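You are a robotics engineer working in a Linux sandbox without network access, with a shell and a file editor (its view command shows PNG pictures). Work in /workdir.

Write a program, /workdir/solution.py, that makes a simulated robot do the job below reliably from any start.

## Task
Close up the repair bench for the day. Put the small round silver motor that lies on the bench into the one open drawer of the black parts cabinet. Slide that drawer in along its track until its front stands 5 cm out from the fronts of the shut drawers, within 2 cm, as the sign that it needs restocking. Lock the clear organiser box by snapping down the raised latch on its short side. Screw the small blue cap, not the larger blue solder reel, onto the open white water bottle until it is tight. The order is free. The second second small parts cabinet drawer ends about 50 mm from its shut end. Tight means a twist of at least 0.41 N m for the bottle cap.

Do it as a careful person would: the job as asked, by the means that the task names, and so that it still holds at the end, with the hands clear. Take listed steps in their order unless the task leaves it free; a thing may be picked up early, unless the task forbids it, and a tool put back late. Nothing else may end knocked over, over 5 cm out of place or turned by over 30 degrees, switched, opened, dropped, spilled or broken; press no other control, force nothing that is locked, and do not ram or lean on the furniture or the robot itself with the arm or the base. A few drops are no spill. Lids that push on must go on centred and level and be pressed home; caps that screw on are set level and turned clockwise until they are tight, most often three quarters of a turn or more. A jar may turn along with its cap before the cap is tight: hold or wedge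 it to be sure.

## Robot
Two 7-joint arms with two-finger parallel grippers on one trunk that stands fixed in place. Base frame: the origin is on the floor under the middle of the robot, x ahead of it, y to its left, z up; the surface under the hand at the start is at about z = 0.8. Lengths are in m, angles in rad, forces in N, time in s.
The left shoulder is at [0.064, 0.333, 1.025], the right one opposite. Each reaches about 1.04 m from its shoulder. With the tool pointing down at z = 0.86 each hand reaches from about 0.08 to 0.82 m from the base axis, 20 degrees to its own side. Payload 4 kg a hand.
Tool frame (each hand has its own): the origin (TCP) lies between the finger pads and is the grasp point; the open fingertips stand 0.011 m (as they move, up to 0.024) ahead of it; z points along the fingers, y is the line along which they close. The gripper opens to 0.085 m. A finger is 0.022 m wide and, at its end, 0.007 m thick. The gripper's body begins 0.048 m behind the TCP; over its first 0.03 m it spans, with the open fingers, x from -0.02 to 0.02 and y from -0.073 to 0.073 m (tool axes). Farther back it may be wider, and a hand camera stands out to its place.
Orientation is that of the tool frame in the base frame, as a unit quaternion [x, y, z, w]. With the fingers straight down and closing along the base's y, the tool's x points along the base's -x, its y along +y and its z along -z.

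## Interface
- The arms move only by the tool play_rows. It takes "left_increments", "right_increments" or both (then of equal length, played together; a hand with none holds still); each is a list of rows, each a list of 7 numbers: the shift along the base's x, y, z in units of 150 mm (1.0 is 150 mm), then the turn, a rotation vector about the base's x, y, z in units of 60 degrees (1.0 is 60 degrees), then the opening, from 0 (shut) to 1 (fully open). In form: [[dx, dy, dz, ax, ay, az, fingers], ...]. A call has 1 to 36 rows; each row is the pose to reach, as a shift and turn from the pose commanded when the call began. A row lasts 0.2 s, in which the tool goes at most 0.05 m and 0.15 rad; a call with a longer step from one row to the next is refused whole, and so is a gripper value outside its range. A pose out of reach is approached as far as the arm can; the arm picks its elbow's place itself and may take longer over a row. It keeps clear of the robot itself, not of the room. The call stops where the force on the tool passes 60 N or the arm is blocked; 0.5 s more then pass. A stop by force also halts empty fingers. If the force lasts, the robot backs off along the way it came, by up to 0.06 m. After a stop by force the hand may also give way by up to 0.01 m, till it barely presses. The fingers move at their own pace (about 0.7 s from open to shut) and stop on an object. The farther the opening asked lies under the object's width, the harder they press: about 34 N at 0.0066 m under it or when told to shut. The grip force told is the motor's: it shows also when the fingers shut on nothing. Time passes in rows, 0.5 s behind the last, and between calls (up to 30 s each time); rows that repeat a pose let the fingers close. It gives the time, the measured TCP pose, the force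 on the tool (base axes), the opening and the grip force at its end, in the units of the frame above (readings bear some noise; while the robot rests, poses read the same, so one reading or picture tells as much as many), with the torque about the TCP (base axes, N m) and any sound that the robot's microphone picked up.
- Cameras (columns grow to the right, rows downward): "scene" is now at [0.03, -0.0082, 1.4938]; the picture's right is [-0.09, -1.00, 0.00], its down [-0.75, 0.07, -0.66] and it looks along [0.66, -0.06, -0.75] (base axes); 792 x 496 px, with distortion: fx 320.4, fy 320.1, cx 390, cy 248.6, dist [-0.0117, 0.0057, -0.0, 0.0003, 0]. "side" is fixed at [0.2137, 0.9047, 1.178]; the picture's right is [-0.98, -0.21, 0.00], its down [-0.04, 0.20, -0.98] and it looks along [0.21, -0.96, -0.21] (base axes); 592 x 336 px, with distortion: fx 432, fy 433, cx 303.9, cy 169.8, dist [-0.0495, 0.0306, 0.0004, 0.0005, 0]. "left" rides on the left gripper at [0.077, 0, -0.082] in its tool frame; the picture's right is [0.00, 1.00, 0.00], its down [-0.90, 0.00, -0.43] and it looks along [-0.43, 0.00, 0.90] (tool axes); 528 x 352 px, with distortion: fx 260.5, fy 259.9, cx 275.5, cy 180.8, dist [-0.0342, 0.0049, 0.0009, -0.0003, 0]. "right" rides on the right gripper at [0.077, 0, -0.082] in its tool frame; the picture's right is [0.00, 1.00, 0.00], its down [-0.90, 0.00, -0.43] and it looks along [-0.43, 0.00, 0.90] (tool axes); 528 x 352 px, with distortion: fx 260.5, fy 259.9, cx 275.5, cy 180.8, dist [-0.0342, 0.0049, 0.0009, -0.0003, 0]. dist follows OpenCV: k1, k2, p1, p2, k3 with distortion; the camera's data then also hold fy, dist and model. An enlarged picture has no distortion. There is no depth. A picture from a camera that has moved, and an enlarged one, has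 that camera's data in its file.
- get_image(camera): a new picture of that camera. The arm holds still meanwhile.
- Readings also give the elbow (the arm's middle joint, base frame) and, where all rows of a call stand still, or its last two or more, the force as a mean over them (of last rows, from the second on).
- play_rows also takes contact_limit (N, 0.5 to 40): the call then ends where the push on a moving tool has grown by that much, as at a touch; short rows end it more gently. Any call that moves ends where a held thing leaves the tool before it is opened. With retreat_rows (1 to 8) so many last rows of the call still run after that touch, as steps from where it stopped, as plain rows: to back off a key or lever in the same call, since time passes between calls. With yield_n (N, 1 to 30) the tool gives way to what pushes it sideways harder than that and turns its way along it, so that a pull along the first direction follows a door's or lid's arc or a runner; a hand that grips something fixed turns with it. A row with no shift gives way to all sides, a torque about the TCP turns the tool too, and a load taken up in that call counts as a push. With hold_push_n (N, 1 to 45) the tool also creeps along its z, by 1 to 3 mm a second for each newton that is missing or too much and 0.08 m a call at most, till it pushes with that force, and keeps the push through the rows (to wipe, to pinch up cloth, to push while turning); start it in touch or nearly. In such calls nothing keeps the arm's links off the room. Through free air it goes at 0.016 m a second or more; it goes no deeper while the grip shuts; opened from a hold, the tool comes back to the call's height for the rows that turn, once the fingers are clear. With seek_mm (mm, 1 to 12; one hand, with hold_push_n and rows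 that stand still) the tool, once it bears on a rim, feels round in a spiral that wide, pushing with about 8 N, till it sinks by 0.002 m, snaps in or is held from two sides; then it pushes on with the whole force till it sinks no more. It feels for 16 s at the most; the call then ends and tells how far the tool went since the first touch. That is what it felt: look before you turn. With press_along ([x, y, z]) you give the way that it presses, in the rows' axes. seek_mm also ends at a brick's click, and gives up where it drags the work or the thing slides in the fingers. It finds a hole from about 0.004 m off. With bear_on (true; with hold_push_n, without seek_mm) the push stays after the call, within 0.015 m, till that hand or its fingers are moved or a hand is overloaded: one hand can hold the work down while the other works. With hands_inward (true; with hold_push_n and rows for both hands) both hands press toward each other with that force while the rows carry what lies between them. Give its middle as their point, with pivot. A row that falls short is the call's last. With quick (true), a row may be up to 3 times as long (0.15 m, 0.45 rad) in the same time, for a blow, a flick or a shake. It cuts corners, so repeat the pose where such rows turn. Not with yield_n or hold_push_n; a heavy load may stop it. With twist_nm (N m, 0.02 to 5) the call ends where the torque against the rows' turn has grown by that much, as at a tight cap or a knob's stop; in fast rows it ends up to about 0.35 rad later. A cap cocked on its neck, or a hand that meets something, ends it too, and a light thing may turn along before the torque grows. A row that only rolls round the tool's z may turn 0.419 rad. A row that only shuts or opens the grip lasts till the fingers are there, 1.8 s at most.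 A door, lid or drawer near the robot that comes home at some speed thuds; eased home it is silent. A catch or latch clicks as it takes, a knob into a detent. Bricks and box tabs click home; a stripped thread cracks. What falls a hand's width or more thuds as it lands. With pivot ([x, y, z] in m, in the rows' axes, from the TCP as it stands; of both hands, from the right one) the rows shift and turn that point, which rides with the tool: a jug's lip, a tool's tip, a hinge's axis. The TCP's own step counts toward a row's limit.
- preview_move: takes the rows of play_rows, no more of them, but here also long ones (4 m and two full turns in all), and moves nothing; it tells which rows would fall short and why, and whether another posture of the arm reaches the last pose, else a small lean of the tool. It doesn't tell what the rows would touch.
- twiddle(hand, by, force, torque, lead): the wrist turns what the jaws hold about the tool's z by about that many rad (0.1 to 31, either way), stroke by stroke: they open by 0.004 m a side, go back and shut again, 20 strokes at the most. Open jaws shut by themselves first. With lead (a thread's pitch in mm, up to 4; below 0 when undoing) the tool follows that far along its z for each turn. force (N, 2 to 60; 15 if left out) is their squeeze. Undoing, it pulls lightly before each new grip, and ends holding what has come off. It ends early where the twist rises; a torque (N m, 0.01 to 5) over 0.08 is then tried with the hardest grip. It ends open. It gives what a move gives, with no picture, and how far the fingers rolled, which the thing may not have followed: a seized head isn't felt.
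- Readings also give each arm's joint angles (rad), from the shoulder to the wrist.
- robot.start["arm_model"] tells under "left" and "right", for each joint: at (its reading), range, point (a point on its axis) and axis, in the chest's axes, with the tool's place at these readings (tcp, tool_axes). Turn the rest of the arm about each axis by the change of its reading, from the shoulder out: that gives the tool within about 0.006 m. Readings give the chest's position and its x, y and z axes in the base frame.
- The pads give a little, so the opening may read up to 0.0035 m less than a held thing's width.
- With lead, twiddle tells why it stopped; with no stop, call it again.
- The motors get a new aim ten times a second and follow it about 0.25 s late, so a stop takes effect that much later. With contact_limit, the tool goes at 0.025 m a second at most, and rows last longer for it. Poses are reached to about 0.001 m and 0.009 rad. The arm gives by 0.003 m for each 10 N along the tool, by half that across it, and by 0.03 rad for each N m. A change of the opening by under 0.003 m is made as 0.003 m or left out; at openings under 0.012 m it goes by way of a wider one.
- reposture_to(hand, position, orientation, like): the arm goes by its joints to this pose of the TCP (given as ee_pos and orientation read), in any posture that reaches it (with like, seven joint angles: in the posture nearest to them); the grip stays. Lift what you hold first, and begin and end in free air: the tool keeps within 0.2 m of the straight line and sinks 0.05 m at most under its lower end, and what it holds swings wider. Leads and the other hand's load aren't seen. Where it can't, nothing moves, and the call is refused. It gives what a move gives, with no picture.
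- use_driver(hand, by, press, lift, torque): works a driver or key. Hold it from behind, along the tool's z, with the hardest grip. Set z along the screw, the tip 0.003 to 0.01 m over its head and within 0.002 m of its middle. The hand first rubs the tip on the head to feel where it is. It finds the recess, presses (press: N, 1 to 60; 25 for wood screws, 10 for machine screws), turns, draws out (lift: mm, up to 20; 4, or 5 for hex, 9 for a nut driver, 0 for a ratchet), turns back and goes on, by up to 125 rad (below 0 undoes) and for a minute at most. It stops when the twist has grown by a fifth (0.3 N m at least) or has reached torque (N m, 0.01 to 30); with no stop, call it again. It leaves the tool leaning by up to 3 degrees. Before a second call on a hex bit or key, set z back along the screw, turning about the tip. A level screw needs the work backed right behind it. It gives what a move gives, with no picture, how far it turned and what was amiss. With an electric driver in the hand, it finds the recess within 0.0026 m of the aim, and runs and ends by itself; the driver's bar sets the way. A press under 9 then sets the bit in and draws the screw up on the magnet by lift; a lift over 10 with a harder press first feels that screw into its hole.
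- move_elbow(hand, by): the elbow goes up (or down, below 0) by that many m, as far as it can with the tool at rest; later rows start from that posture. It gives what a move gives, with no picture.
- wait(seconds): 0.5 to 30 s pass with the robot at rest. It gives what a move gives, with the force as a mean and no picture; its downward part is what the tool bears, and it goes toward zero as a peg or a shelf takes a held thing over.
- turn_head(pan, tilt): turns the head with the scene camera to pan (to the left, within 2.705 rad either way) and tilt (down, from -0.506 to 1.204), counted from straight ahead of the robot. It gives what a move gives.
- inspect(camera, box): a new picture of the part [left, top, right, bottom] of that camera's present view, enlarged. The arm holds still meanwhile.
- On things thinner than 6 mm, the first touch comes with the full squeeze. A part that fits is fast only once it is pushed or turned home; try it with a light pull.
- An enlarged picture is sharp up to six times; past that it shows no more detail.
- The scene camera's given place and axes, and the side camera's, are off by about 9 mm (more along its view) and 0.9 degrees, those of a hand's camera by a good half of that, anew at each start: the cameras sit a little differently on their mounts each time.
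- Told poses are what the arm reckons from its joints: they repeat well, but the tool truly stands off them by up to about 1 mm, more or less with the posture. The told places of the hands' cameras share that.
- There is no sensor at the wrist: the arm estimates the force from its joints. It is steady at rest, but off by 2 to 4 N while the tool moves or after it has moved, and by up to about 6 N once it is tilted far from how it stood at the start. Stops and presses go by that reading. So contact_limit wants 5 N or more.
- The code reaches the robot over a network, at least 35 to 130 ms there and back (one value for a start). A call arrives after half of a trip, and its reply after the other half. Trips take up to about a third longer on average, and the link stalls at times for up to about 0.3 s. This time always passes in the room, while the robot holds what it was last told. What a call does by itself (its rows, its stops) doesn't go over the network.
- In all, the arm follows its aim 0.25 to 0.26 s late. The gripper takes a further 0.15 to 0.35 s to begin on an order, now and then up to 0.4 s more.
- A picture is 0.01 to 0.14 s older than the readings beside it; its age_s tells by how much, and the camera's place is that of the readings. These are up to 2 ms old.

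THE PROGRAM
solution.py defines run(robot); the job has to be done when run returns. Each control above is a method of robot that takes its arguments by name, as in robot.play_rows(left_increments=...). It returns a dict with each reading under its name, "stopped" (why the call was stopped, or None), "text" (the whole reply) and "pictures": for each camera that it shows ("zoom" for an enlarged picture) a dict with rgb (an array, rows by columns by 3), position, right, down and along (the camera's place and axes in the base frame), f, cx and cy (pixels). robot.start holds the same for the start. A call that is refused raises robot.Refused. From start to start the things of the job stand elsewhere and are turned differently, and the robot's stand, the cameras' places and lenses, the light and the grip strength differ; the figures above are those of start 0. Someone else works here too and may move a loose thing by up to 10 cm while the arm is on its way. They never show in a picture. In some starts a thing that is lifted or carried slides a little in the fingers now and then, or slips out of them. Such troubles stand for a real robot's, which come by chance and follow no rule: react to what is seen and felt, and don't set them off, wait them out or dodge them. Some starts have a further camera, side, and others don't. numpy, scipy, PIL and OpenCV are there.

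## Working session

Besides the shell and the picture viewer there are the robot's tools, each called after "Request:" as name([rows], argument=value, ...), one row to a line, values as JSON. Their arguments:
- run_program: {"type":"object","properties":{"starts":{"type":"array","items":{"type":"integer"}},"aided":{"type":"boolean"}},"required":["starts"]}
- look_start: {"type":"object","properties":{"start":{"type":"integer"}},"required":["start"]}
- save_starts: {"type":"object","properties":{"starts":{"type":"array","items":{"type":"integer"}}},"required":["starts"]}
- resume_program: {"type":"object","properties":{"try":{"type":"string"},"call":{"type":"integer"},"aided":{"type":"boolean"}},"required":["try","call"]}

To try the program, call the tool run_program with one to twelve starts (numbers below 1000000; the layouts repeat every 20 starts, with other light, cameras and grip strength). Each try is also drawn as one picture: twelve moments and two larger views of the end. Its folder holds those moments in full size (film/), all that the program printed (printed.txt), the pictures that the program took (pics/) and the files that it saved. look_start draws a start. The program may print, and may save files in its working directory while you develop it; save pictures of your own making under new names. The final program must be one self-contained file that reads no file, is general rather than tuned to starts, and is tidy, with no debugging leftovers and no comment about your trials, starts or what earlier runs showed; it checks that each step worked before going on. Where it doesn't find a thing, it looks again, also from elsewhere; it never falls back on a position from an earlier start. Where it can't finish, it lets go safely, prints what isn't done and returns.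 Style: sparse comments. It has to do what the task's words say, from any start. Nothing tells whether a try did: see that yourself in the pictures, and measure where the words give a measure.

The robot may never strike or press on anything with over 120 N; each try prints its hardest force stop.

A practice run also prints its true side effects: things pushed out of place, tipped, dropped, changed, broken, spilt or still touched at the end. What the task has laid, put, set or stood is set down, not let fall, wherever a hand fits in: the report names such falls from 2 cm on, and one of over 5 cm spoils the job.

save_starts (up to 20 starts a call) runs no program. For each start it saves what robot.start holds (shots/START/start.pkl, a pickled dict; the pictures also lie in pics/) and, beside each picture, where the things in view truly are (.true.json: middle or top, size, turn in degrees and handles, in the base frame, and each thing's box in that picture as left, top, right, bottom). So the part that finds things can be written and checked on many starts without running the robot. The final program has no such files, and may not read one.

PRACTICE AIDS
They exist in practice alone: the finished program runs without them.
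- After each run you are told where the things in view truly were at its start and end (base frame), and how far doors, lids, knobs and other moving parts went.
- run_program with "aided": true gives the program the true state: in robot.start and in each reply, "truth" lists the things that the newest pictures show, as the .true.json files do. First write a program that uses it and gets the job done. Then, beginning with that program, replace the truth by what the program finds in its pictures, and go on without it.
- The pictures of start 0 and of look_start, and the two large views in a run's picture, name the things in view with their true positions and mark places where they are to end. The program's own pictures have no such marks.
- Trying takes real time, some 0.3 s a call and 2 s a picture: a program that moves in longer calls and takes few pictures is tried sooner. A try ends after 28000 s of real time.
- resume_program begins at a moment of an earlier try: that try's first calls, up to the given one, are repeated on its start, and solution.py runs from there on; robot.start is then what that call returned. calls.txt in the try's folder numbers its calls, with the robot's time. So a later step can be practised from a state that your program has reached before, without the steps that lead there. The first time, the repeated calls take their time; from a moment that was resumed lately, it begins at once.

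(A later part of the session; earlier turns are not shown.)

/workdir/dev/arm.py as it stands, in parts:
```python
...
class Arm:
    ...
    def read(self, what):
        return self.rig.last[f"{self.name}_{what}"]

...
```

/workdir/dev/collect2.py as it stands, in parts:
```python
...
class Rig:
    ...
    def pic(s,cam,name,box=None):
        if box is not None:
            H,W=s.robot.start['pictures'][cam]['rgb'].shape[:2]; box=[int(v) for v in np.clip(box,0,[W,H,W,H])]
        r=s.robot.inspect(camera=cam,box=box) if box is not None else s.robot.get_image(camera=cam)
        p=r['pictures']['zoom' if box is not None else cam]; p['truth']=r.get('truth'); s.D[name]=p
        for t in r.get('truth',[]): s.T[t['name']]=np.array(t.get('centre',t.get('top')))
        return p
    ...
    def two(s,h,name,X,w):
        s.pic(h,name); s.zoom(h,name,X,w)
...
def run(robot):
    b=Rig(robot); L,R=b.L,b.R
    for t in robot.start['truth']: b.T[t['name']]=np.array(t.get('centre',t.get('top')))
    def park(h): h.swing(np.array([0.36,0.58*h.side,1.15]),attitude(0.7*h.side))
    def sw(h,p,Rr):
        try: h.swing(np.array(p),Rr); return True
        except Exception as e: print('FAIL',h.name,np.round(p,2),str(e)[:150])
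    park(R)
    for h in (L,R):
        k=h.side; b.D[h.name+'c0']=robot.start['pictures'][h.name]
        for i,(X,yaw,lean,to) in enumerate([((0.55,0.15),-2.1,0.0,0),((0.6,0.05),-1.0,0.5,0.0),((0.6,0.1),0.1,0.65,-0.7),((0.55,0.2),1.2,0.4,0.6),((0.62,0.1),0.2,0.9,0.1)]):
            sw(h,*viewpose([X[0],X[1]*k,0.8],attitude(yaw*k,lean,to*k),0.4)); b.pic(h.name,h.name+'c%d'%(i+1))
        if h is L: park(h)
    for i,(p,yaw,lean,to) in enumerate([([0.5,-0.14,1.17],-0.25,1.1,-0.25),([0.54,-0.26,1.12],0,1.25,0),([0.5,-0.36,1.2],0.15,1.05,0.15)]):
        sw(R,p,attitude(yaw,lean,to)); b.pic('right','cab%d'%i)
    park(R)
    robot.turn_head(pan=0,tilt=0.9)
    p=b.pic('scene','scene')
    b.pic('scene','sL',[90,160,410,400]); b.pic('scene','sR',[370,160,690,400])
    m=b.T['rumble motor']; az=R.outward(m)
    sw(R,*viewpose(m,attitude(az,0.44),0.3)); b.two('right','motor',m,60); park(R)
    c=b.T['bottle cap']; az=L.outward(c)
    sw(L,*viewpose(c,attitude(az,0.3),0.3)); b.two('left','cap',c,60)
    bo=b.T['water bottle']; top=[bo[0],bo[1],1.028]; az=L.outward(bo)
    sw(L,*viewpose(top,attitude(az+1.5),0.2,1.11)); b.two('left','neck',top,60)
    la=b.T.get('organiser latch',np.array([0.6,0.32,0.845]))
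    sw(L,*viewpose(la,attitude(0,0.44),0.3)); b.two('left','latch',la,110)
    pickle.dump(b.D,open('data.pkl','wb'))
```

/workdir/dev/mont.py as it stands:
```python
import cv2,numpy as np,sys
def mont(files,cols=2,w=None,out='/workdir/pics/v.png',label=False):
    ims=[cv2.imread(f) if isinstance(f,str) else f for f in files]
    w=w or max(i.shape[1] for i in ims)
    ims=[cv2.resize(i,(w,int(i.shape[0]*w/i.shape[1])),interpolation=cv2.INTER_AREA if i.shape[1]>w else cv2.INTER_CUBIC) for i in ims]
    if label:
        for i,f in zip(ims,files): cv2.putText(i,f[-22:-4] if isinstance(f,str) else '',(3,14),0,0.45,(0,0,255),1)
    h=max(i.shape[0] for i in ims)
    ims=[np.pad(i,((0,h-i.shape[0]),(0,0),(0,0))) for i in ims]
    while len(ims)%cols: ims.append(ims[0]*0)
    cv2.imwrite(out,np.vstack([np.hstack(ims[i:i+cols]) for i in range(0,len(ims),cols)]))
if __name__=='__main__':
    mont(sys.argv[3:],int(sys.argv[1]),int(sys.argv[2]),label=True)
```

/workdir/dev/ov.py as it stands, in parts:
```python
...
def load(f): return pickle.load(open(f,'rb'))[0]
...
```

View /workdir/pics/v1.png

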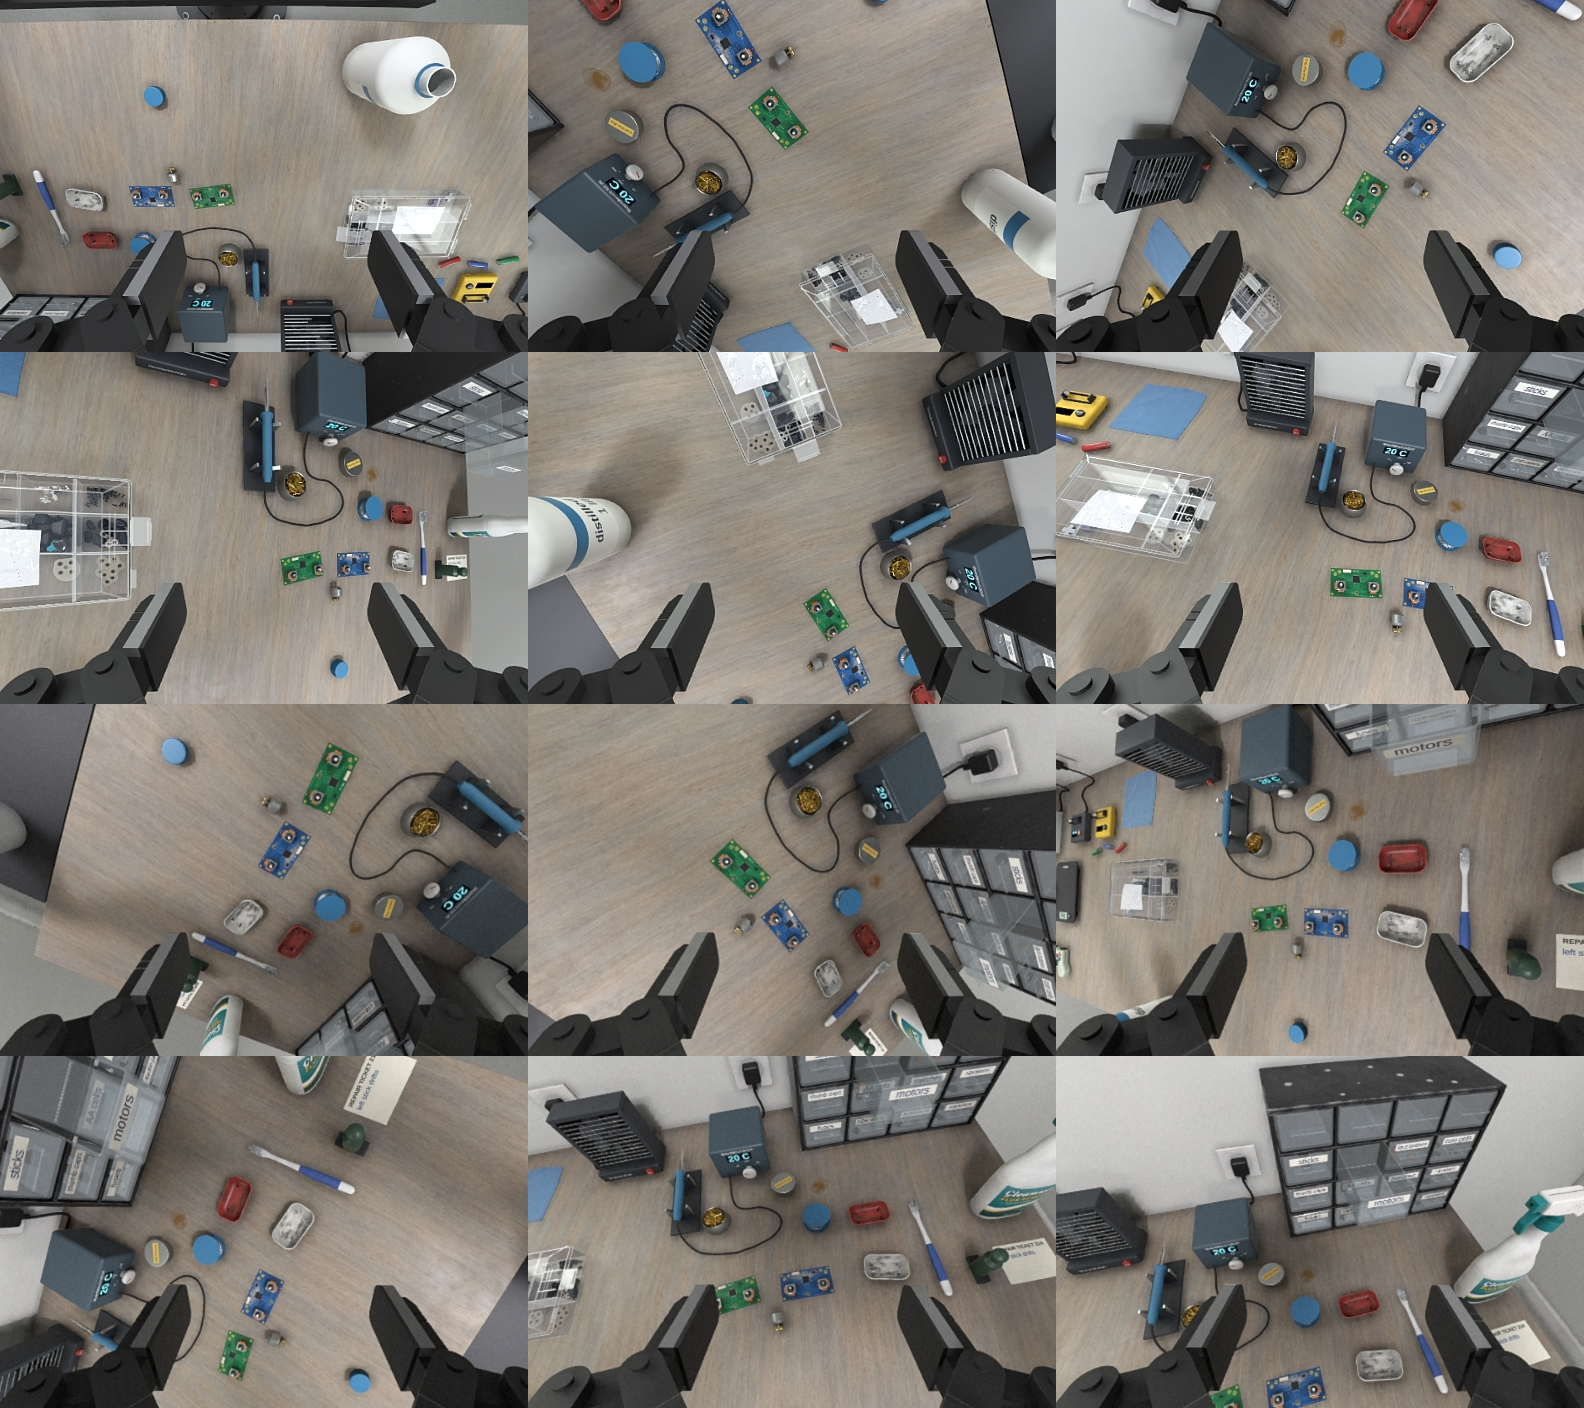

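View /workdir/pics/v.png

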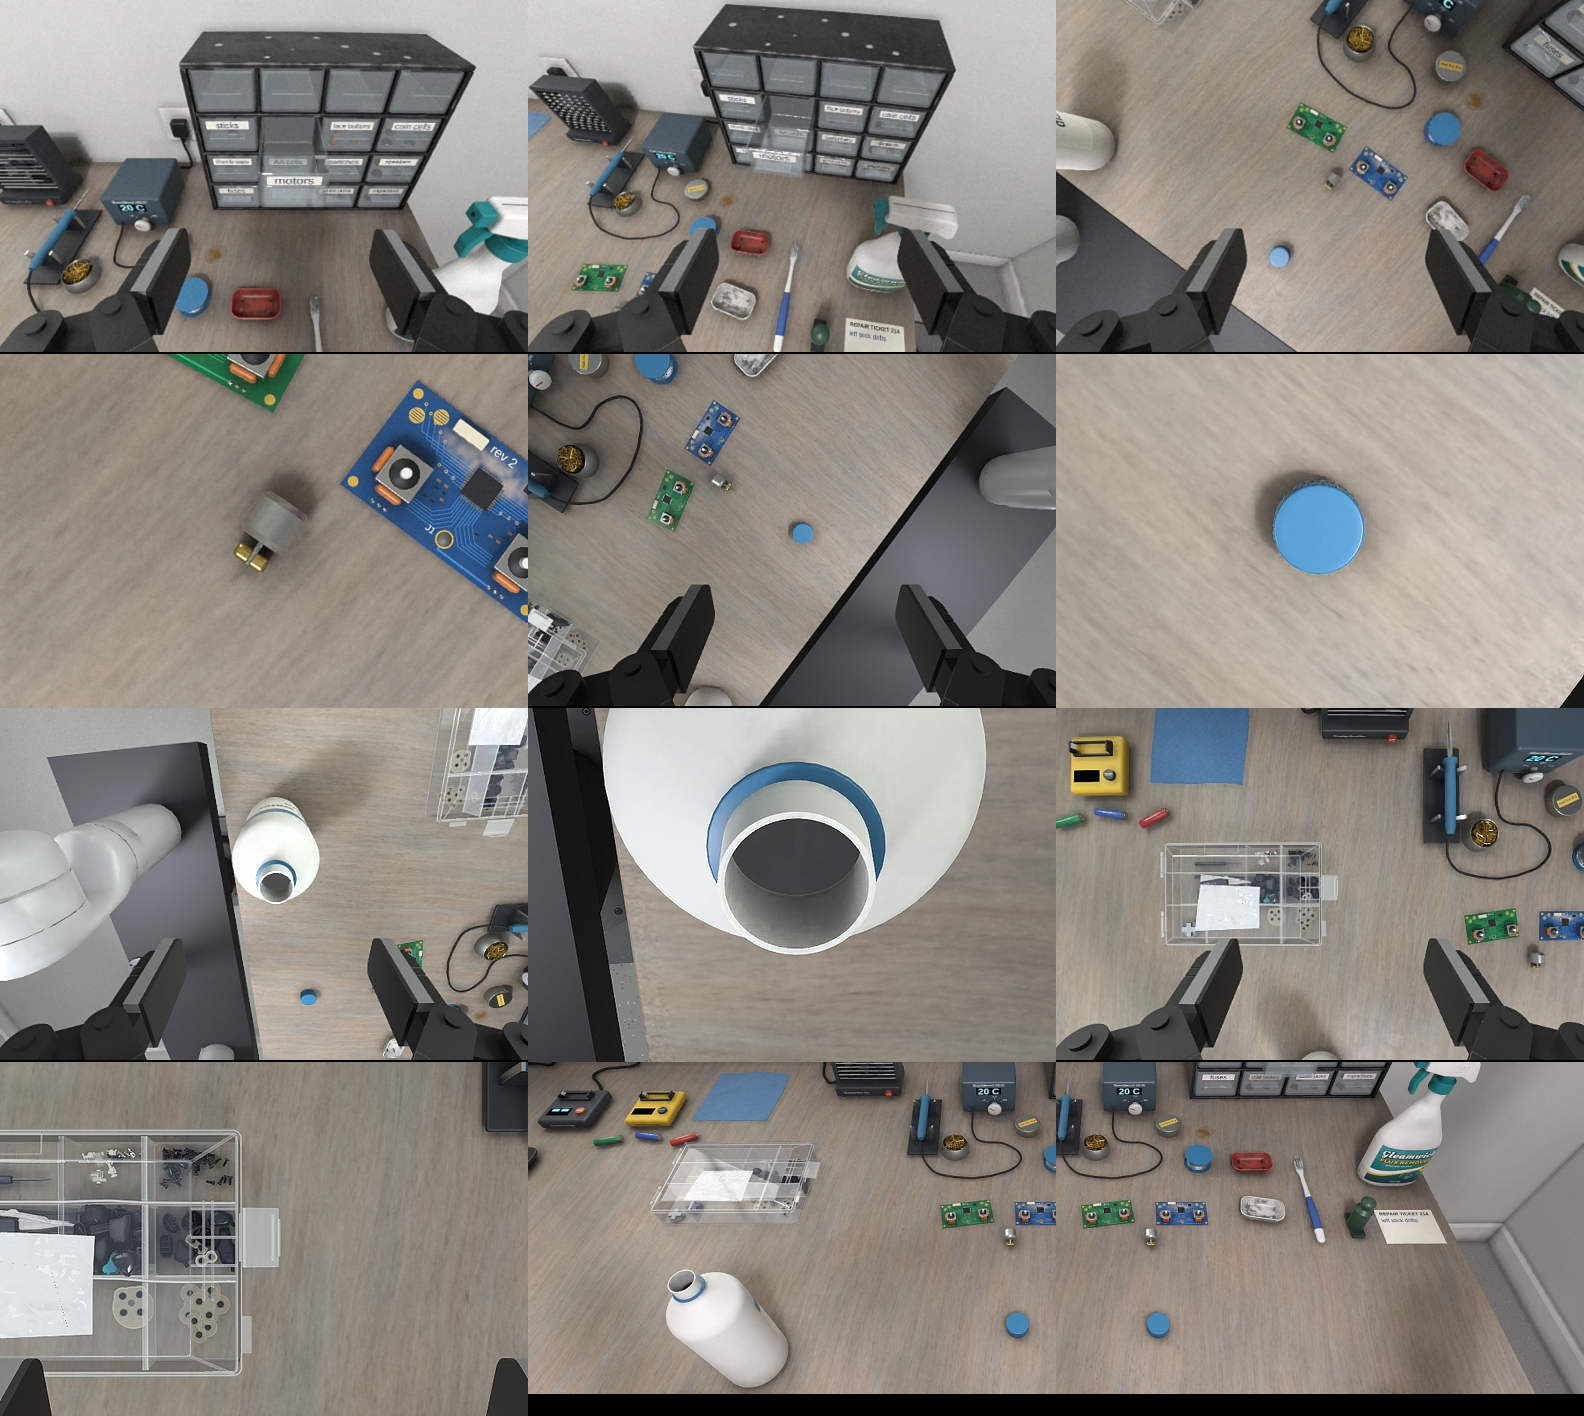

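```bash
cd /workdir; python - <<'E'
s=open('dev/collect2.py').read()
s=s.replace("""b.pic('right','cab%d'%i)
""","""b.two('right','cab%d'%i,b.T['second small parts cabinet drawer'] if 0 else np.array([0.8,-0.3,0.97]),135)
""")
s=s.replace("""    b.pic('scene','sL',[90,160,410,400]); b.pic('scene','sR',[370,160,690,400])
""","""    for i,(t,l) in enumerate(itertools.product((50,200),(60,236,412))): b.pic('scene','s%d'%i,[l,t,l+320,t+200])
""")
open('dev/collect2.py','w').write(s)
E
cat dev/cam.py dev/arm.py dev/collect2.py > solution.py; python -c "
import pickle
D=pickle.load(open('runs/012_start26/data.pkl','rb'))
for t in D['cab1']['truth']: print(t)
for t in D['latch']['truth']: print(t)
print({k:v for k,v in D['sL'].items() if k not in ('rgb','truth')},D['sL']['rgb'].shape)
"
```

```text
{'name': 'rumble motor', 'centre': [0.473, -0.034, 0.81], 'size': [0.028, 0.02, 0.02], 'yaw': -178.0, 'tilt': 0, 'foot_top_z': [0.8, 0.82]}
{'name': 'second second small parts cabinet drawer inside', 'top': [0.787, -0.282, 0.958], 'size': [0.083, 0.145], 'yaw': -90.0}
{'name': 'second second small parts cabinet drawer', 'centre': [0.785, -0.282, 0.975], 'handles': [[0.702, -0.282, 0.99]], 'moves': 'slides', 'axis': [-1.0, 0.0, 0.0], 'now': 0.1248, 'shut_open': [0.0, 0.125]}
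{'name': 'organiser latch', 'centre': [0.597, 0.315, 0.845], 'handles': [[0.597, 0.306, 0.847]], 'moves': 'turns', 'axis': [-1.0, 0.0, 0.0], 'pivot': [0.597, 0.328, 0.846], 'now': 80.0, 'shut_open': [0.0, 80.0]}
{'name': 'water bottle', 'centre': [0.276, 0.333, 0.914], 'size': [0.086, 0.086, 0.228], 'yaw': 129.0, 'tilt': 0, 'foot_top_z': [0.8, 1.028]}
{'name': 'spray bottle trigger', 'centre': [0.615, -0.438, 1.025], 'handles': [[0.615, -0.432, 1.02]], 'moves': 'turns', 'axis': [-1.0, 0.0, 0.0], 'pivot': [0.615, -0.443, 1.048], 'now': -0.0, 'shut_open': [0.0, 20.0]}
{'name': 'rear cover', 'centre': [0.53, -0.23, 0.808], 'size': [0.075, 0.045, 0.016], 'yaw': -101.0, 'tilt': 0, 'foot_top_z': [0.8, 0.816]}
{'name': 'tested stamp', 'centre': [0.5, -0.385, 0.838], 'size': [0.05, 0.03, 0.076], 'yaw': 0.0, 'tilt': 0, 'foot_top_z': [0.8, 0.876]}
{'name': 'cleaning brush', 'centre': [0.56, -0.32, 0.808], 'size': [0.19, 0.015, 0.017], 'yaw': 0.0, 'tilt': 0, 'foot_top_z': [0.8, 0.817], 'handles': [[0.522, -0.32, 0.804]]}
{'name': 'spray bottle', 'centre': [0.615, -0.475, 0.935], 'size': [0.111, 0.058, 0.27], 'yaw': -90.0, 'tilt': 0, 'foot_top_z': [0.8, 1.07]}
{'name': 'rear cover', 'centre': [0.64, -0.23, 0.808], 'size': [0.075, 0.045, 0.016], 'yaw': -90.0, 'tilt': 0, 'foot_top_z': [0.8, 0.816]}
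{'name': 'solder reel', 'centre': [0.65, -0.13, 0.812], 'size': [0.052, 0.052, 0.024], 'yaw': -90.0, 'tilt': 0, 'foot_top_z': [0.8, 0.824]}
{'name': 'circuit board', 'centre': [0.53, -0.09, 0.809], 'size': [0.09, 0.05, 0.018], 'yaw': -90.0, 'tilt': 0, 'foot_top_z': [0.8, 0.818]}
{'name': 'face button', 'centre': [0.857, -0.36, 0.963], 'size': [0.015, 0.015, 0.01], 'yaw': -112.0, 'tilt': 0, 'foot_top_z': [0.958, 0.968]}
{'name': 'stick module', 'centre': [0.871, -0.187, 0.967], 'size': [0.02, 0.016, 0.019], 'yaw': -90.0, 'tilt': 0, 'foot_top_z': [0.958, 0.977]}
{'name': 'top second small parts cabinet drawer', 'centre': [0.91, -0.282, 1.048], 'handles': [[0.827, -0.282, 1.063]], 'moves': 'slides', 'axis': [-1.0, 0.0, 0.0], 'now': 0.0, 'shut_open': [0.0, 0.125]}
{'name': 'rumble motor', 'centre': [0.473, -0.034, 0.81], 'size': [0.028, 0.02, 0.02], 'yaw': -178.0, 'tilt': 0, 'foot_top_z': [0.8, 0.82]}
{'name': 'second second small parts cabinet drawer', 'centre': [0.785, -0.282, 0.975], 'handles': [[0.702, -0.282, 0.99]], 'moves': 'slides', 'axis': [-1.0, 0.0, 0.0], 'now': 0.1248, 'shut_open': [0.0, 0.125]}
{'name': 'organiser latch', 'centre': [0.597, 0.315, 0.845], 'handles': [[0.597, 0.306, 0.847]], 'moves': 'turns', 'axis': [-1.0, 0.0, 0.0], 'pivot': [0.597, 0.328, 0.846], 'now': 80.0, 'shut_open': [0.0, 80.0]}
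{'name': 'water bottle', 'centre': [0.276, 0.333, 0.914], 'size': [0.086, 0.086, 0.228], 'yaw': 129.0, 'tilt': 0, 'foot_top_z': [0.8, 1.028]}
{'name': 'glossy ribbed trigger', 'centre': [0.58, 0.407, 0.834], 'size': [0.017, 0.017, 0.009], 'yaw': -90.0, 'tilt': 2, 'foot_top_z': [0.829, 0.839]}
{'name': 'organiser lid', 'centre': [0.587, 0.447, 0.849], 'handles': [[0.535, 0.326, 0.846]], 'moves': 'turns', 'axis': [-1.0, 0.0, 0.0], 'pivot': [0.587, 0.574, 0.842], 'now': -0.0, 'shut_open': [0.0, 185.0]}
{'name': 'spray bottle trigger', 'centre': [0.615, -0.438, 1.025], 'handles': [[0.615, -0.432, 1.02]], 'moves': 'turns', 'axis': [-1.0, 0.0, 0.0], 'pivot': [0.615, -0.443, 1.048], 'now': -0.0, 'shut_open': [0.0, 20.0]}
{'name': 'compartment divider', 'centre': [0.54, 0.391, 0.821], 'size': [0.004, 0.056, 0.039], 'yaw': -90.0, 'tilt': 0, 'foot_top_z': [0.802, 0.841]}
{'name': 'compartment divider', 'centre': [0.594, 0.391, 0.821], 'size': [0.004, 0.048, 0.039], 'yaw': -90.0, 'tilt': 0, 'foot_top_z': [0.802, 0.841]}
{'name': 'pointed trigger', 'centre': [0.58, 0.417, 0.825], 'size': [0.01, 0.015, 0.008], 'yaw': -89.0, 'tilt': 1, 'foot_top_z': [0.821, 0.829]}
{'name': 'long-tailed trigger', 'centre': [0.602, 0.418, 0.825], 'size': [0.027, 0.021, 0.01], 'yaw': -90.0, 'tilt': 1, 'foot_top_z': [0.82, 0.83]}
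{'name': 'oval trigger', 'centre': [0.589, 0.424, 0.824], 'size': [0.011, 0.018, 0.008], 'yaw': -90.0, 'tilt': 3, 'foot_top_z': [0.82, 0.829]}
{'name': 'compartment divider', 'centre': [0.641, 0.392, 0.821], 'size': [0.004, 0.042, 0.039], 'yaw': -90.0, 'tilt': 0, 'foot_top_z': [0.802, 0.841]}
{'name': 'controller bumper', 'centre': [0.588, 0.342, 0.806], 'size': [0.015, 0.031, 0.008], 'yaw': -90.0, 'tilt': 0, 'foot_top_z': [0.802, 0.81]}
{'name': 'slotted trigger', 'centre': [0.58, 0.402, 0.816], 'size': [0.018, 0.018, 0.009], 'yaw': -90.0, 'tilt': 0, 'foot_top_z': [0.811, 0.821]}
{'name': 'glossy square trigger', 'centre': [0.598, 0.398, 0.816], 'size': [0.012, 0.016, 0.01], 'yaw': -90.0, 'tilt': 1, 'foot_top_z': [0.811, 0.822]}
{'position': array([ 2.7500e-02, -1.0000e-04,  1.4898e+00]), 'right': array([-7.e-04, -1.e+00,  0.e+00]), 'down': array([-7.836e-01,  5.000e-04, -6.213e-01]), 'along': array([ 6.213e-01, -4.000e-04, -7.836e-01]), 'f': 730.3, 'cx': 686.5, 'cy': 183.8, 'age_s': 0.112} (498, 792, 3)
```

Request:
run_program(starts=[20,22,23,25,27,29,31,34,39], aided=true)

```text
start 20: the program ran to its end; ended at 111 s after 53 calls; force stops 0; side effects: none; picture: runs/013_start20/film.png
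truly, at the start (base frame, m): rumble motor middle [0.375, 0.052, 0.81], turned -94.0 degrees; second second small parts cabinet drawer inside top [0.787, -0.282, 0.958], turned -90.0 degrees; second second small parts cabinet drawer middle [0.785, -0.282, 0.975], slid to 0.1248 (shut 0.0, open 0.125); organiser latch middle [0.597, 0.315, 0.845], turned to 80.0 degrees (shut 0.0, open 80.0); water bottle middle [0.442, 0.17, 0.914], turned -103.0 degrees; bottle cap middle [0.32, -0.04, 0.808], turned -90.0 degrees; spray bottle trigger middle [0.615, -0.438, 1.025], turned to -0.0 degrees (shut 0.0, open 20.0); circuit board middle [0.53, -0.09, 0.809], turned -90.0 degrees; rear cover middle [0.53, -0.23, 0.808], turned -101.0 degrees
truly, at the end (base frame, m): rumble motor middle [0.375, 0.052, 0.81], turned -94.0 degrees; second second small parts cabinet drawer inside top [0.787, -0.282, 0.958], turned -90.0 degrees; second second small parts cabinet drawer middle [0.785, -0.282, 0.975], slid to 0.1248 (shut 0.0, open 0.125); organiser latch middle [0.597, 0.315, 0.845], turned to 80.0 degrees (shut 0.0, open 80.0); water bottle middle [0.442, 0.17, 0.914], turned -103.0 degrees; glossy ribbed trigger middle [0.58, 0.407, 0.834], turned -90.0 degrees; organiser lid middle [0.587, 0.447, 0.849], turned to -0.0 degrees (shut 0.0, open 185.0); spray bottle trigger middle [0.615, -0.438, 1.025], turned to -0.0 degrees (shut 0.0, open 20.0); compartment divider middle [0.54, 0.391, 0.821], turned -90.0 degrees; compartment divider middle [0.594, 0.391, 0.821], turned -90.0 degrees; pointed trigger middle [0.58, 0.417, 0.825], turned -89.0 degrees; long-tailed trigger middle [0.602, 0.418, 0.825], turned -90.0 degrees; oval trigger middle [0.589, 0.424, 0.824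], turned -90.0 degrees; compartment divider middle [0.641, 0.392, 0.821], turned -90.0 degrees; controller bumper middle [0.588, 0.342, 0.806], turned -90.0 degrees; slotted trigger middle [0.58, 0.402, 0.816], turned -90.0 degrees
truly, parts that move: second second small parts cabinet drawer slides from 0 (shut) to 125 (open) mm: 124.8 at the start, 124.8 to 124.8 on the way, 124.8 at the end; organiser latch turns from 0 (shut) to 80 (open) degrees: 80 at the start, 80 to 80 on the way, 80 at the end; spray bottle trigger turns from 0 (shut) to 20 (open) degrees: -0 at the start, -0 to -0 on the way, -0 at the end; organiser lid turns from 0 (shut) to 185 (open) degrees: -0 at the start, -0 to -0 on the way, -0 at the end; top second small parts cabinet drawer slides from 0 (shut) to 125 (open) mm: 0 at the start, 0 to 0 on the way, 0 at the end; top left small parts cabinet drawer slides from 0 (shut) to 125 (open) mm: 0 at the start, 0 to 0 on the way, 0 at the end

start 22: the program ran to its end; ended at 105 s after 53 calls; force stops 0; side effects: none; picture: runs/013_start22/film.png
truly, at the start (base frame, m): rumble motor middle [0.465, -0.201, 0.81], turned 159.0 degrees; second second small parts cabinet drawer middle [0.835, -0.232, 0.975], slid to 0.1248 (shut 0.0, open 0.125); organiser latch middle [0.647, 0.365, 0.845], turned to 80.0 degrees (shut 0.0, open 80.0); water bottle middle [0.413, 0.336, 0.914], turned 168.0 degrees; bottle cap middle [0.37, 0.01, 0.808], turned -90.0 degrees
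truly, at the end (base frame, m): rumble motor middle [0.465, -0.201, 0.81], turned 159.0 degrees; second second small parts cabinet drawer middle [0.835, -0.232, 0.975], slid to 0.1248 (shut 0.0, open 0.125); organiser latch middle [0.647, 0.365, 0.845], turned to 80.0 degrees (shut 0.0, open 80.0); water bottle middle [0.413, 0.336, 0.914], turned 168.0 degrees; glossy ribbed trigger middle [0.63, 0.457, 0.834], turned -90.0 degrees; organiser lid middle [0.637, 0.497, 0.849], turned to -0.0 degrees (shut 0.0, open 185.0); compartment divider middle [0.59, 0.441, 0.821], turned -90.0 degrees; compartment divider middle [0.644, 0.441, 0.821], turned -90.0 degrees; pointed trigger middle [0.63, 0.467, 0.825], turned -89.0 degrees; long-tailed trigger middle [0.652, 0.468, 0.825], turned -90.0 degrees; oval trigger middle [0.639, 0.474, 0.824], turned -90.0 degrees; compartment divider middle [0.691, 0.442, 0.821], turned -90.0 degrees; controller bumper middle [0.638, 0.392, 0.806], turned -90.0 degrees; slotted trigger middle [0.63, 0.452, 0.816], turned -90.0 degrees; glossy square trigger middle [0.648, 0.448, 0.816], turned -90.0 degrees; lipped trigger middle [0.647, 0.407, 0.806], turned -90.0 degrees
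truly, parts that move: second second small parts cabinet drawer slides from 0 (shut) to 125 (open) mm: 124.8 at the start, 124.8 to 124.8 on the way, 124.8 at the end; organiser latch turns from 0 (shut) to 80 (open) degrees: 80 at the start, 80 to 80 on the way, 80 at the end; spray bottle trigger turns from 0 (shut) to 20 (open) degrees: -0 at the start, -0 to -0 on the way, -0 at the end; organiser lid turns from 0 (shut) to 185 (open) degrees: -0 at the start, -0 to -0 on the way, -0 at the end

start 23: the program ran to its end; ended at 107 s after 53 calls; force stops 0; side effects: none; picture: runs/013_start23/film.png
truly, at the start (base frame, m): rumble motor middle [0.327, 0.058, 0.81], turned 28.0 degrees; second second small parts cabinet drawer inside top [0.837, -0.282, 0.958], turned -90.0 degrees; second second small parts cabinet drawer middle [0.835, -0.282, 0.975], slid to 0.1248 (shut 0.0, open 0.125); organiser latch middle [0.647, 0.315, 0.845], turned to 80.0 degrees (shut 0.0, open 80.0); water bottle middle [0.568, 0.185, 0.914], turned 89.0 degrees; bottle cap middle [0.37, -0.04, 0.808], turned -90.0 degrees
truly, at the end (base frame, m): rumble motor middle [0.327, 0.058, 0.81], turned 28.0 degrees; second second small parts cabinet drawer inside top [0.837, -0.282, 0.958], turned -90.0 degrees; second second small parts cabinet drawer middle [0.835, -0.282, 0.975], slid to 0.1248 (shut 0.0, open 0.125); organiser latch middle [0.647, 0.315, 0.845], turned to 80.0 degrees (shut 0.0, open 80.0); water bottle middle [0.568, 0.185, 0.914], turned 89.0 degrees; glossy ribbed trigger middle [0.63, 0.407, 0.834], turned -90.0 degrees; organiser lid middle [0.637, 0.447, 0.849], turned to -0.0 degrees (shut 0.0, open 185.0); compartment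 divider middle [0.59, 0.391, 0.821], turned -90.0 degrees; compartment divider middle [0.644, 0.391, 0.821], turned -90.0 degrees; pointed trigger middle [0.63, 0.417, 0.825], turned -89.0 degrees; long-tailed trigger middle [0.652, 0.418, 0.825], turned -90.0 degrees; oval trigger middle [0.639, 0.424, 0.824], turned -90.0 degrees; compartment divider middle [0.691, 0.392, 0.821], turned -90.0 degrees; slotted trigger middle [0.63, 0.402, 0.816], turned -90.0 degrees; controller bumper middle [0.638, 0.342, 0.806], turned -90.0 degrees; glossy square trigger middle [0.648, 0.398, 0.816], turned -90.0 degrees
truly, parts that move: second second small parts cabinet drawer slides from 0 (shut) to 125 (open) mm: 124.8 at the start, 124.8 to 124.8 on the way, 124.8 at the end; organiser latch turns from 0 (shut) to 80 (open) degrees: 80 at the start, 80 to 80 on the way, 80 at the end; spray bottle trigger turns from 0 (shut) to 20 (open) degrees: -0 at the start, -0 to -0 on the way, -0 at the end; organiser lid turns from 0 (shut) to 185 (open) degrees: -0 at the start, -0 to -0 on the way, -0 at the end

start 25: the program ran to its end; ended at 103 s after 53 calls; force stops 0; side effects: none; picture: runs/013_start25/film.png
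truly, at the start (base frame, m): rumble motor middle [0.401, -0.424, 0.81], turned -145.0 degrees; second second small parts cabinet drawer inside top [0.787, -0.282, 0.958], turned -90.0 degrees; second second small parts cabinet drawer middle [0.785, -0.282, 0.975], slid to 0.1248 (shut 0.0, open 0.125); organiser latch middle [0.597, 0.315, 0.845], turned to 80.0 degrees (shut 0.0, open 80.0); water bottle middle [0.491, 0.156, 0.914], turned -172.0 degrees; bottle cap middle [0.32, -0.04, 0.808], turned -90.0 degrees; spray bottle trigger middle [0.615, -0.438, 1.025], turned to -0.0 degrees (shut 0.0, open 20.0); circuit board middle [0.53, 0.04, 0.809], turned -82.0 degrees; rear cover middle [0.53, -0.23, 0.808], turned -101.0 degrees
truly, at the end (base frame, m): rumble motor middle [0.401, -0.424, 0.81], turned -145.0 degrees; second second small parts cabinet drawer inside top [0.787, -0.282, 0.958], turned -90.0 degrees; second second small parts cabinet drawer middle [0.785, -0.282, 0.975], slid to 0.1248 (shut 0.0, open 0.125); organiser latch middle [0.597, 0.315, 0.845], turned to 80.0 degrees (shut 0.0, open 80.0); water bottle middle [0.491, 0.156, 0.914], turned -172.0 degrees; glossy ribbed trigger middle [0.58, 0.407, 0.834], turned -90.0 degrees; organiser lid middle [0.587, 0.447, 0.849], turned to -0.0 degrees (shut 0.0, open 185.0); spray bottle trigger middle [0.615, -0.438, 1.025], turned to -0.0 degrees (shut 0.0, open 20.0); compartment divider middle [0.54, 0.391, 0.821], turned -90.0 degrees; compartment divider middle [0.594, 0.391, 0.821], turned -90.0 degrees; pointed trigger middle [0.58, 0.417, 0.825], turned -89.0 degrees; long-tailed trigger middle [0.602, 0.418, 0.825], turned -90.0 degrees; oval trigger middle [0.589, 0.424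, 0.824], turned -90.0 degrees; compartment divider middle [0.641, 0.392, 0.821], turned -90.0 degrees; controller bumper middle [0.588, 0.342, 0.806], turned -90.0 degrees; slotted trigger middle [0.58, 0.402, 0.816], turned -90.0 degrees
truly, parts that move: second second small parts cabinet drawer slides from 0 (shut) to 125 (open) mm: 124.8 at the start, 124.8 to 124.8 on the way, 124.8 at the end; organiser latch turns from 0 (shut) to 80 (open) degrees: 80 at the start, 80 to 80 on the way, 80 at the end; spray bottle trigger turns from 0 (shut) to 20 (open) degrees: -0 at the start, -0 to -0 on the way, -0 at the end; organiser lid turns from 0 (shut) to 185 (open) degrees: -0 at the start, -0 to -0 on the way, -0 at the end; top second small parts cabinet drawer slides from 0 (shut) to 125 (open) mm: 0 at the start, 0 to 0 on the way, 0 at the end; top left small parts cabinet drawer slides from 0 (shut) to 125 (open) mm: 0 at the start, 0 to 0 on the way, 0 at the end

start 27: the program ran to its end; ended at 105 s after 53 calls; force stops 0; side effects: none; picture: runs/013_start27/film.png
truly, at the start (base frame, m): rumble motor middle [0.334, -0.257, 0.81], turned -65.0 degrees; second second small parts cabinet drawer inside top [0.837, -0.282, 0.958], turned -90.0 degrees; second second small parts cabinet drawer middle [0.835, -0.282, 0.975], slid to 0.1248 (shut 0.0, open 0.125); organiser latch middle [0.647, 0.315, 0.845], turned to 80.0 degrees (shut 0.0, open 80.0); water bottle middle [0.537, 0.161, 0.914], turned 30.0 degrees; bottle cap middle [0.37, -0.04, 0.808], turned -90.0 degrees
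truly, at the end (base frame, m): rumble motor middle [0.334, -0.257, 0.81], turned -65.0 degrees; second second small parts cabinet drawer inside top [0.837, -0.282, 0.958], turned -90.0 degrees; second second small parts cabinet drawer middle [0.835, -0.282, 0.975], slid to 0.1248 (shut 0.0, open 0.125); organiser latch middle [0.647, 0.315, 0.845], turned to 80.0 degrees (shut 0.0, open 80.0); water bottle middle [0.537, 0.161, 0.914], turned 30.0 degrees; glossy ribbed trigger middle [0.63, 0.407, 0.834], turned -90.0 degrees; organiser lid middle [0.637, 0.447, 0.849], turned to -0.0 degrees (shut 0.0, open 185.0); compartment divider middle [0.59, 0.391, 0.821], turned -90.0 degrees; compartment divider middle [0.644, 0.391, 0.821], turned -90.0 degrees; pointed trigger middle [0.63, 0.417, 0.825], turned -89.0 degrees; long-tailed trigger middle [0.652, 0.418, 0.825], turned -90.0 degrees; oval trigger middle [0.639, 0.424, 0.824], turned -90.0 degrees; compartment divider middle [0.691, 0.392, 0.821], turned -90.0 degrees; slotted trigger middle [0.63, 0.402, 0.816], turned -90.0 degrees; controller bumper middle [0.638, 0.342, 0.806], turned -90.0 degrees; glossy square trigger middle [0.648, 0.398, 0.816], turned -90.0 degrees
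truly, parts that move: second second small parts cabinet drawer slides from 0 (shut) to 125 (open) mm: 124.8 at the start, 124.8 to 124.8 on the way, 124.8 at the end; organiser latch turns from 0 (shut) to 80 (open) degrees: 80 at the start, 80 to 80 on the way, 80 at the end; spray bottle trigger turns from 0 (shut) to 20 (open) degrees: -0 at the start, -0 to -0 on the way, -0 at the end; organiser lid turns from 0 (shut) to 185 (open) degrees: -0 at the start, -0 to -0 on the way, -0 at the end

start 29: the program ran to its end; ended at 109 s after 53 calls; force stops 0; side effects: none; picture: runs/013_start29/film.png
truly, at the start (base frame, m): rumble motor middle [0.239, -0.392, 0.81], turned 90.0 degrees; second second small parts cabinet drawer inside top [0.737, -0.282, 0.958], turned -90.0 degrees; second second small parts cabinet drawer middle [0.735, -0.282, 0.975], slid to 0.1248 (shut 0.0, open 0.125); organiser latch middle [0.547, 0.315, 0.845], turned to 80.0 degrees (shut 0.0, open 80.0); water bottle middle [0.378, 0.007, 0.914], turned 110.0 degrees; bottle cap middle [0.27, -0.04, 0.808], turned -90.0 degrees; circuit board middle [0.48, 0.04, 0.809], turned -82.0 degrees; rear cover middle [0.48, -0.23, 0.808], turned -101.0 degrees; tested stamp middle [0.45, -0.385, 0.838], turned 0.0 degrees; circuit board middle [0.48, -0.09, 0.809], turned -90.0 degrees
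truly, at the end (base frame, m): rumble motor middle [0.239, -0.392, 0.81], turned 90.0 degrees; second second small parts cabinet drawer inside top [0.737, -0.282, 0.958], turned -90.0 degrees; second second small parts cabinet drawer middle [0.735, -0.282, 0.975], slid to 0.1248 (shut 0.0, open 0.125); organiser latch middle [0.547, 0.315, 0.845], turned to 80.0 degrees (shut 0.0, open 80.0); water bottle middle [0.378, 0.007, 0.914], turned 110.0 degrees; spray bottle trigger middle [0.565, -0.438, 1.025], turned to -0.0 degrees (shut 0.0, open 20.0); glossy ribbed trigger middle [0.53, 0.407, 0.834], turned -90.0 degrees; organiser lid middle [0.537, 0.447, 0.849], turned to -0.0 degrees (shut 0.0, open 185.0); compartment divider middle [0.49, 0.391, 0.821], turned -90.0 degrees; compartment divider middle [0.544, 0.391, 0.821], turned -90.0 degrees; pointed trigger middle [0.53, 0.417, 0.825], turned -89.0 degrees; long-tailed trigger middle [0.552, 0.418, 0.825], turned -90.0 degrees; oval trigger middle [0.539, 0.424, 0.824], turned -90.0 degrees; compartment divider middle [0.591, 0.392, 0.821], turned -90.0 degrees; controller bumper middle [0.538, 0.342, 0.806], turned -90.0 degrees; slotted trigger middle [0.53, 0.402, 0.816], turned -90.0 degrees
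truly, parts that move: second second small parts cabinet drawer slides from 0 (shut) to 125 (open) mm: 124.8 at the start, 124.8 to 124.8 on the way, 124.8 at the end; organiser latch turns from 0 (shut) to 80 (open) degrees: 80 at the start, 80 to 80 on the way, 80 at the end; heat dial turns from 0 (shut) to 120 (open) degrees: 0 at the start, 0 to 0 on the way, 0 at the end; organiser lid turns from 0 (shut) to 185 (open) degrees: -0 at the start, -0 to -0 on the way, -0 at the end; top second small parts cabinet drawer slides from 0 (shut) to 125 (open) mm: 0 at the start, 0 to 0 on the way, 0 at the end; top left small parts cabinet drawer slides from 0 (shut) to 125 (open) mm: 0 at the start, 0 to 0 on the way, 0 at the end; top third small parts cabinet drawer slides from 0 (shut) to 125 (open) mm: 0 at the start, 0 to 0 on the way, 0 at the end; spray bottle trigger turns from 0 (shut) to 20 (open) degrees: -0 at the start, -0 to -0 on the way, -0 at the end

start 31: the program ran to its end; ended at 104 s after 53 calls; force stops 0; side effects: none; picture: runs/013_start31/film.png
truly, at the start (base frame, m): rumble motor middle [0.471, -0.286, 0.81], turned -62.0 degrees; second second small parts cabinet drawer middle [0.835, -0.332, 0.975], slid to 0.1248 (shut 0.0, open 0.125); organiser latch middle [0.647, 0.265, 0.845], turned to 80.0 degrees (shut 0.0, open 80.0); water bottle middle [0.384, 0.163, 0.914], turned -161.0 degrees; bottle cap middle [0.37, -0.09, 0.808], turned -90.0 degrees
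truly, at the end (base frame, m): rumble motor middle [0.471, -0.286, 0.81], turned -62.0 degrees; second second small parts cabinet drawer middle [0.835, -0.332, 0.975], slid to 0.1248 (shut 0.0, open 0.125); organiser latch middle [0.647, 0.265, 0.845], turned to 80.0 degrees (shut 0.0, open 80.0); water bottle middle [0.384, 0.163, 0.914], turned -161.0 degrees; glossy ribbed trigger middle [0.63, 0.357, 0.834], turned -90.0 degrees; organiser lid middle [0.637, 0.397, 0.849], turned to -0.0 degrees (shut 0.0, open 185.0); compartment divider middle [0.59, 0.341, 0.821], turned -90.0 degrees; compartment divider middle [0.644, 0.341, 0.821], turned -90.0 degrees; pointed trigger middle [0.63, 0.367, 0.825], turned -89.0 degrees; long-tailed trigger middle [0.652, 0.368, 0.825], turned -90.0 degrees; oval trigger middle [0.639, 0.374, 0.824], turned -90.0 degrees; compartment divider middle [0.691, 0.342, 0.821], turned -90.0 degrees; controller bumper middle [0.638, 0.292, 0.806], turned -90.0 degrees; slotted trigger middle [0.63, 0.352, 0.816], turned -90.0 degrees; glossy square trigger middle [0.648, 0.348, 0.816], turned -90.0 degrees; lipped trigger middle [0.647, 0.307, 0.806], turned -90.0 degrees
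truly, parts that move: second second small parts cabinet drawer slides from 0 (shut) to 125 (open) mm: 124.8 at the start, 124.8 to 124.8 on the way, 124.8 at the end; organiser latch turns from 0 (shut) to 80 (open) degrees: 80 at the start, 80 to 80 on the way, 80 at the end; organiser lid turns from 0 (shut) to 185 (open) degrees: -0 at the start, -0 to -0 on the way, -0 at the end; spray bottle trigger turns from 0 (shut) to 20 (open) degrees: -0 at the start, -0 to -0 on the way, -0 at the end

start 34: the program ran to its end; ended at 108 s after 53 calls; force stops 0; side effects: none; picture: runs/013_start34/film.png
truly, at the start (base frame, m): rumble motor middle [0.363, -0.248, 0.81], turned 169.0 degrees; second second small parts cabinet drawer inside top [0.787, -0.282, 0.958], turned -90.0 degrees; second second small parts cabinet drawer middle [0.785, -0.282, 0.975], slid to 0.1248 (shut 0.0, open 0.125); organiser latch middle [0.597, 0.315, 0.845], turned to 80.0 degrees (shut 0.0, open 80.0); water bottle middle [0.299, 0.052, 0.914], turned 157.0 degrees; bottle cap middle [0.32, -0.04, 0.808], turned -90.0 degrees; spray bottle trigger middle [0.615, -0.438, 1.025], turned to -0.0 degrees (shut 0.0, open 20.0); circuit board middle [0.53, -0.09, 0.809], turned -90.0 degrees; rear cover middle [0.53, -0.23, 0.808], turned -101.0 degrees
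truly, at the end (base frame, m): rumble motor middle [0.363, -0.248, 0.81], turned 169.0 degrees; second second small parts cabinet drawer inside top [0.787, -0.282, 0.958], turned -90.0 degrees; second second small parts cabinet drawer middle [0.785, -0.282, 0.975], slid to 0.1248 (shut 0.0, open 0.125); organiser latch middle [0.597, 0.315, 0.845], turned to 80.0 degrees (shut 0.0, open 80.0); water bottle middle [0.299, 0.052, 0.914], turned 157.0 degrees; glossy ribbed trigger middle [0.58, 0.407, 0.834], turned -90.0 degrees; organiser lid middle [0.587, 0.447, 0.849], turned to -0.0 degrees (shut 0.0, open 185.0); compartment divider middle [0.54, 0.391, 0.821], turned -90.0 degrees; spray bottle trigger middle [0.615, -0.438, 1.025], turned to -0.0 degrees (shut 0.0, open 20.0); compartment divider middle [0.594, 0.391, 0.821], turned -90.0 degrees; pointed trigger middle [0.58, 0.417, 0.825], turned -89.0 degrees; long-tailed trigger middle [0.602, 0.418, 0.825], turned -90.0 degrees; oval trigger middle [0.589, 0.424, 0.824], turned -90.0 degrees; compartment divider middle [0.641, 0.392, 0.821], turned -90.0 degrees; controller bumper middle [0.588, 0.342, 0.806], turned -90.0 degrees; slotted trigger middle [0.58, 0.402, 0.816], turned -90.0 degrees
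truly, parts that move: second second small parts cabinet drawer slides from 0 (shut) to 125 (open) mm: 124.8 at the start, 124.8 to 124.8 on the way, 124.8 at the end; organiser latch turns from 0 (shut) to 80 (open) degrees: 80 at the start, 80 to 80 on the way, 80 at the end; spray bottle trigger turns from 0 (shut) to 20 (open) degrees: -0 at the start, -0 to -0 on the way, -0 at the end; organiser lid turns from 0 (shut) to 185 (open) degrees: -0 at the start, -0 to -0 on the way, -0 at the end; top second small parts cabinet drawer slides from 0 (shut) to 125 (open) mm: 0 at the start, 0 to 0 on the way, 0 at the end; top left small parts cabinet drawer slides from 0 (shut) to 125 (open) mm: 0 at the start, 0 to 0 on the way, 0 at the end

start 39: the program ran to its end; ended at 108 s after 53 calls; force stops 0; side effects: none; picture: runs/013_start39/film.png
truly, at the start (base frame, m): rumble motor middle [0.404, -0.254, 0.81], turned 151.0 degrees; second second small parts cabinet drawer inside top [0.837, -0.282, 0.958], turned -90.0 degrees; second second small parts cabinet drawer middle [0.835, -0.282, 0.975], slid to 0.1248 (shut 0.0, open 0.125); organiser latch middle [0.647, 0.315, 0.845], turned to 80.0 degrees (shut 0.0, open 80.0); water bottle middle [0.309, 0.046, 0.914], turned -154.0 degrees; bottle cap middle [0.37, -0.04, 0.808], turned -90.0 degrees
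truly, at the end (base frame, m): rumble motor middle [0.404, -0.254, 0.81], turned 151.0 degrees; second second small parts cabinet drawer inside top [0.837, -0.282, 0.958], turned -90.0 degrees; second second small parts cabinet drawer middle [0.835, -0.282, 0.975], slid to 0.1248 (shut 0.0, open 0.125); organiser latch middle [0.647, 0.315, 0.845], turned to 80.0 degrees (shut 0.0, open 80.0); water bottle middle [0.309, 0.046, 0.914], turned -154.0 degrees; glossy ribbed trigger middle [0.63, 0.407, 0.834], turned -90.0 degrees; organiser lid middle [0.637, 0.447, 0.849], turned to -0.0 degrees (shut 0.0, open 185.0); compartment divider middle [0.59, 0.391, 0.821], turned -90.0 degrees; compartment divider middle [0.644, 0.391, 0.821], turned -90.0 degrees; pointed trigger middle [0.63, 0.417, 0.825], turned -89.0 degrees; long-tailed trigger middle [0.652, 0.418, 0.825], turned -90.0 degrees; oval trigger middle [0.639, 0.424, 0.824], turned -90.0 degrees; compartment divider middle [0.691, 0.392, 0.821], turned -90.0 degrees; controller bumper middle [0.638, 0.342, 0.806], turned -90.0 degrees; slotted trigger middle [0.63, 0.402, 0.816], turned -90.0 degrees; glossy square trigger middle [0.648, 0.398, 0.816], turned -90.0 degrees
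truly, parts that move: second second small parts cabinet drawer slides from 0 (shut) to 125 (open) mm: 124.8 at the start, 124.8 to 124.8 on the way, 124.8 at the end; organiser latch turns from 0 (shut) to 80 (open) degrees: 80 at the start, 80 to 80 on the way, 80 at the end; spray bottle trigger turns from 0 (shut) to 20 (open) degrees: -0 at the start, -0 to -0 on the way, -0 at the end; organiser lid turns from 0 (shut) to 185 (open) degrees: -0 at the start, -0 to -0 on the way, -0 at the end
```

```bash
cd /workdir; cat > dev/data.py <<'E'
import pickle,glob,sys,numpy as np
sys.path.insert(0,'/workdir/dev')
from mont import mont
np.set_printoptions(precision=3,suppress=True,linewidth=170)
def runs(pat='013_*'):
    for f in sorted(glob.glob(f'/workdir/runs/{pat}/data.pkl')):
        D=pickle.load(open(f,'rb')); T={}
        for p in D.values():
            for t in p.get('truth') or []: T[t['name']]=t
        yield f.split('/')[-2],D,T
def bgr(p): return (p['rgb'] if isinstance(p,dict) else p)[...,::-1].copy()
E
grep -l "FAIL\|STOP" runs/013*/printed.txt; python -c "
import sys; sys.path.insert(0,'dev')
from data import *
mont([bgr(D['scene']) for n,D,T in runs()],3,600,'pics/v1.png')
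mont([bgr(D['latchz']) for n,D,T in runs()],3,528,'pics/v2.png')
mont([bgr(D['motorz'])[76:276,164:364] for n,D,T in runs()],5,300,'pics/v3.png')
"
```

```text
(no output)
```

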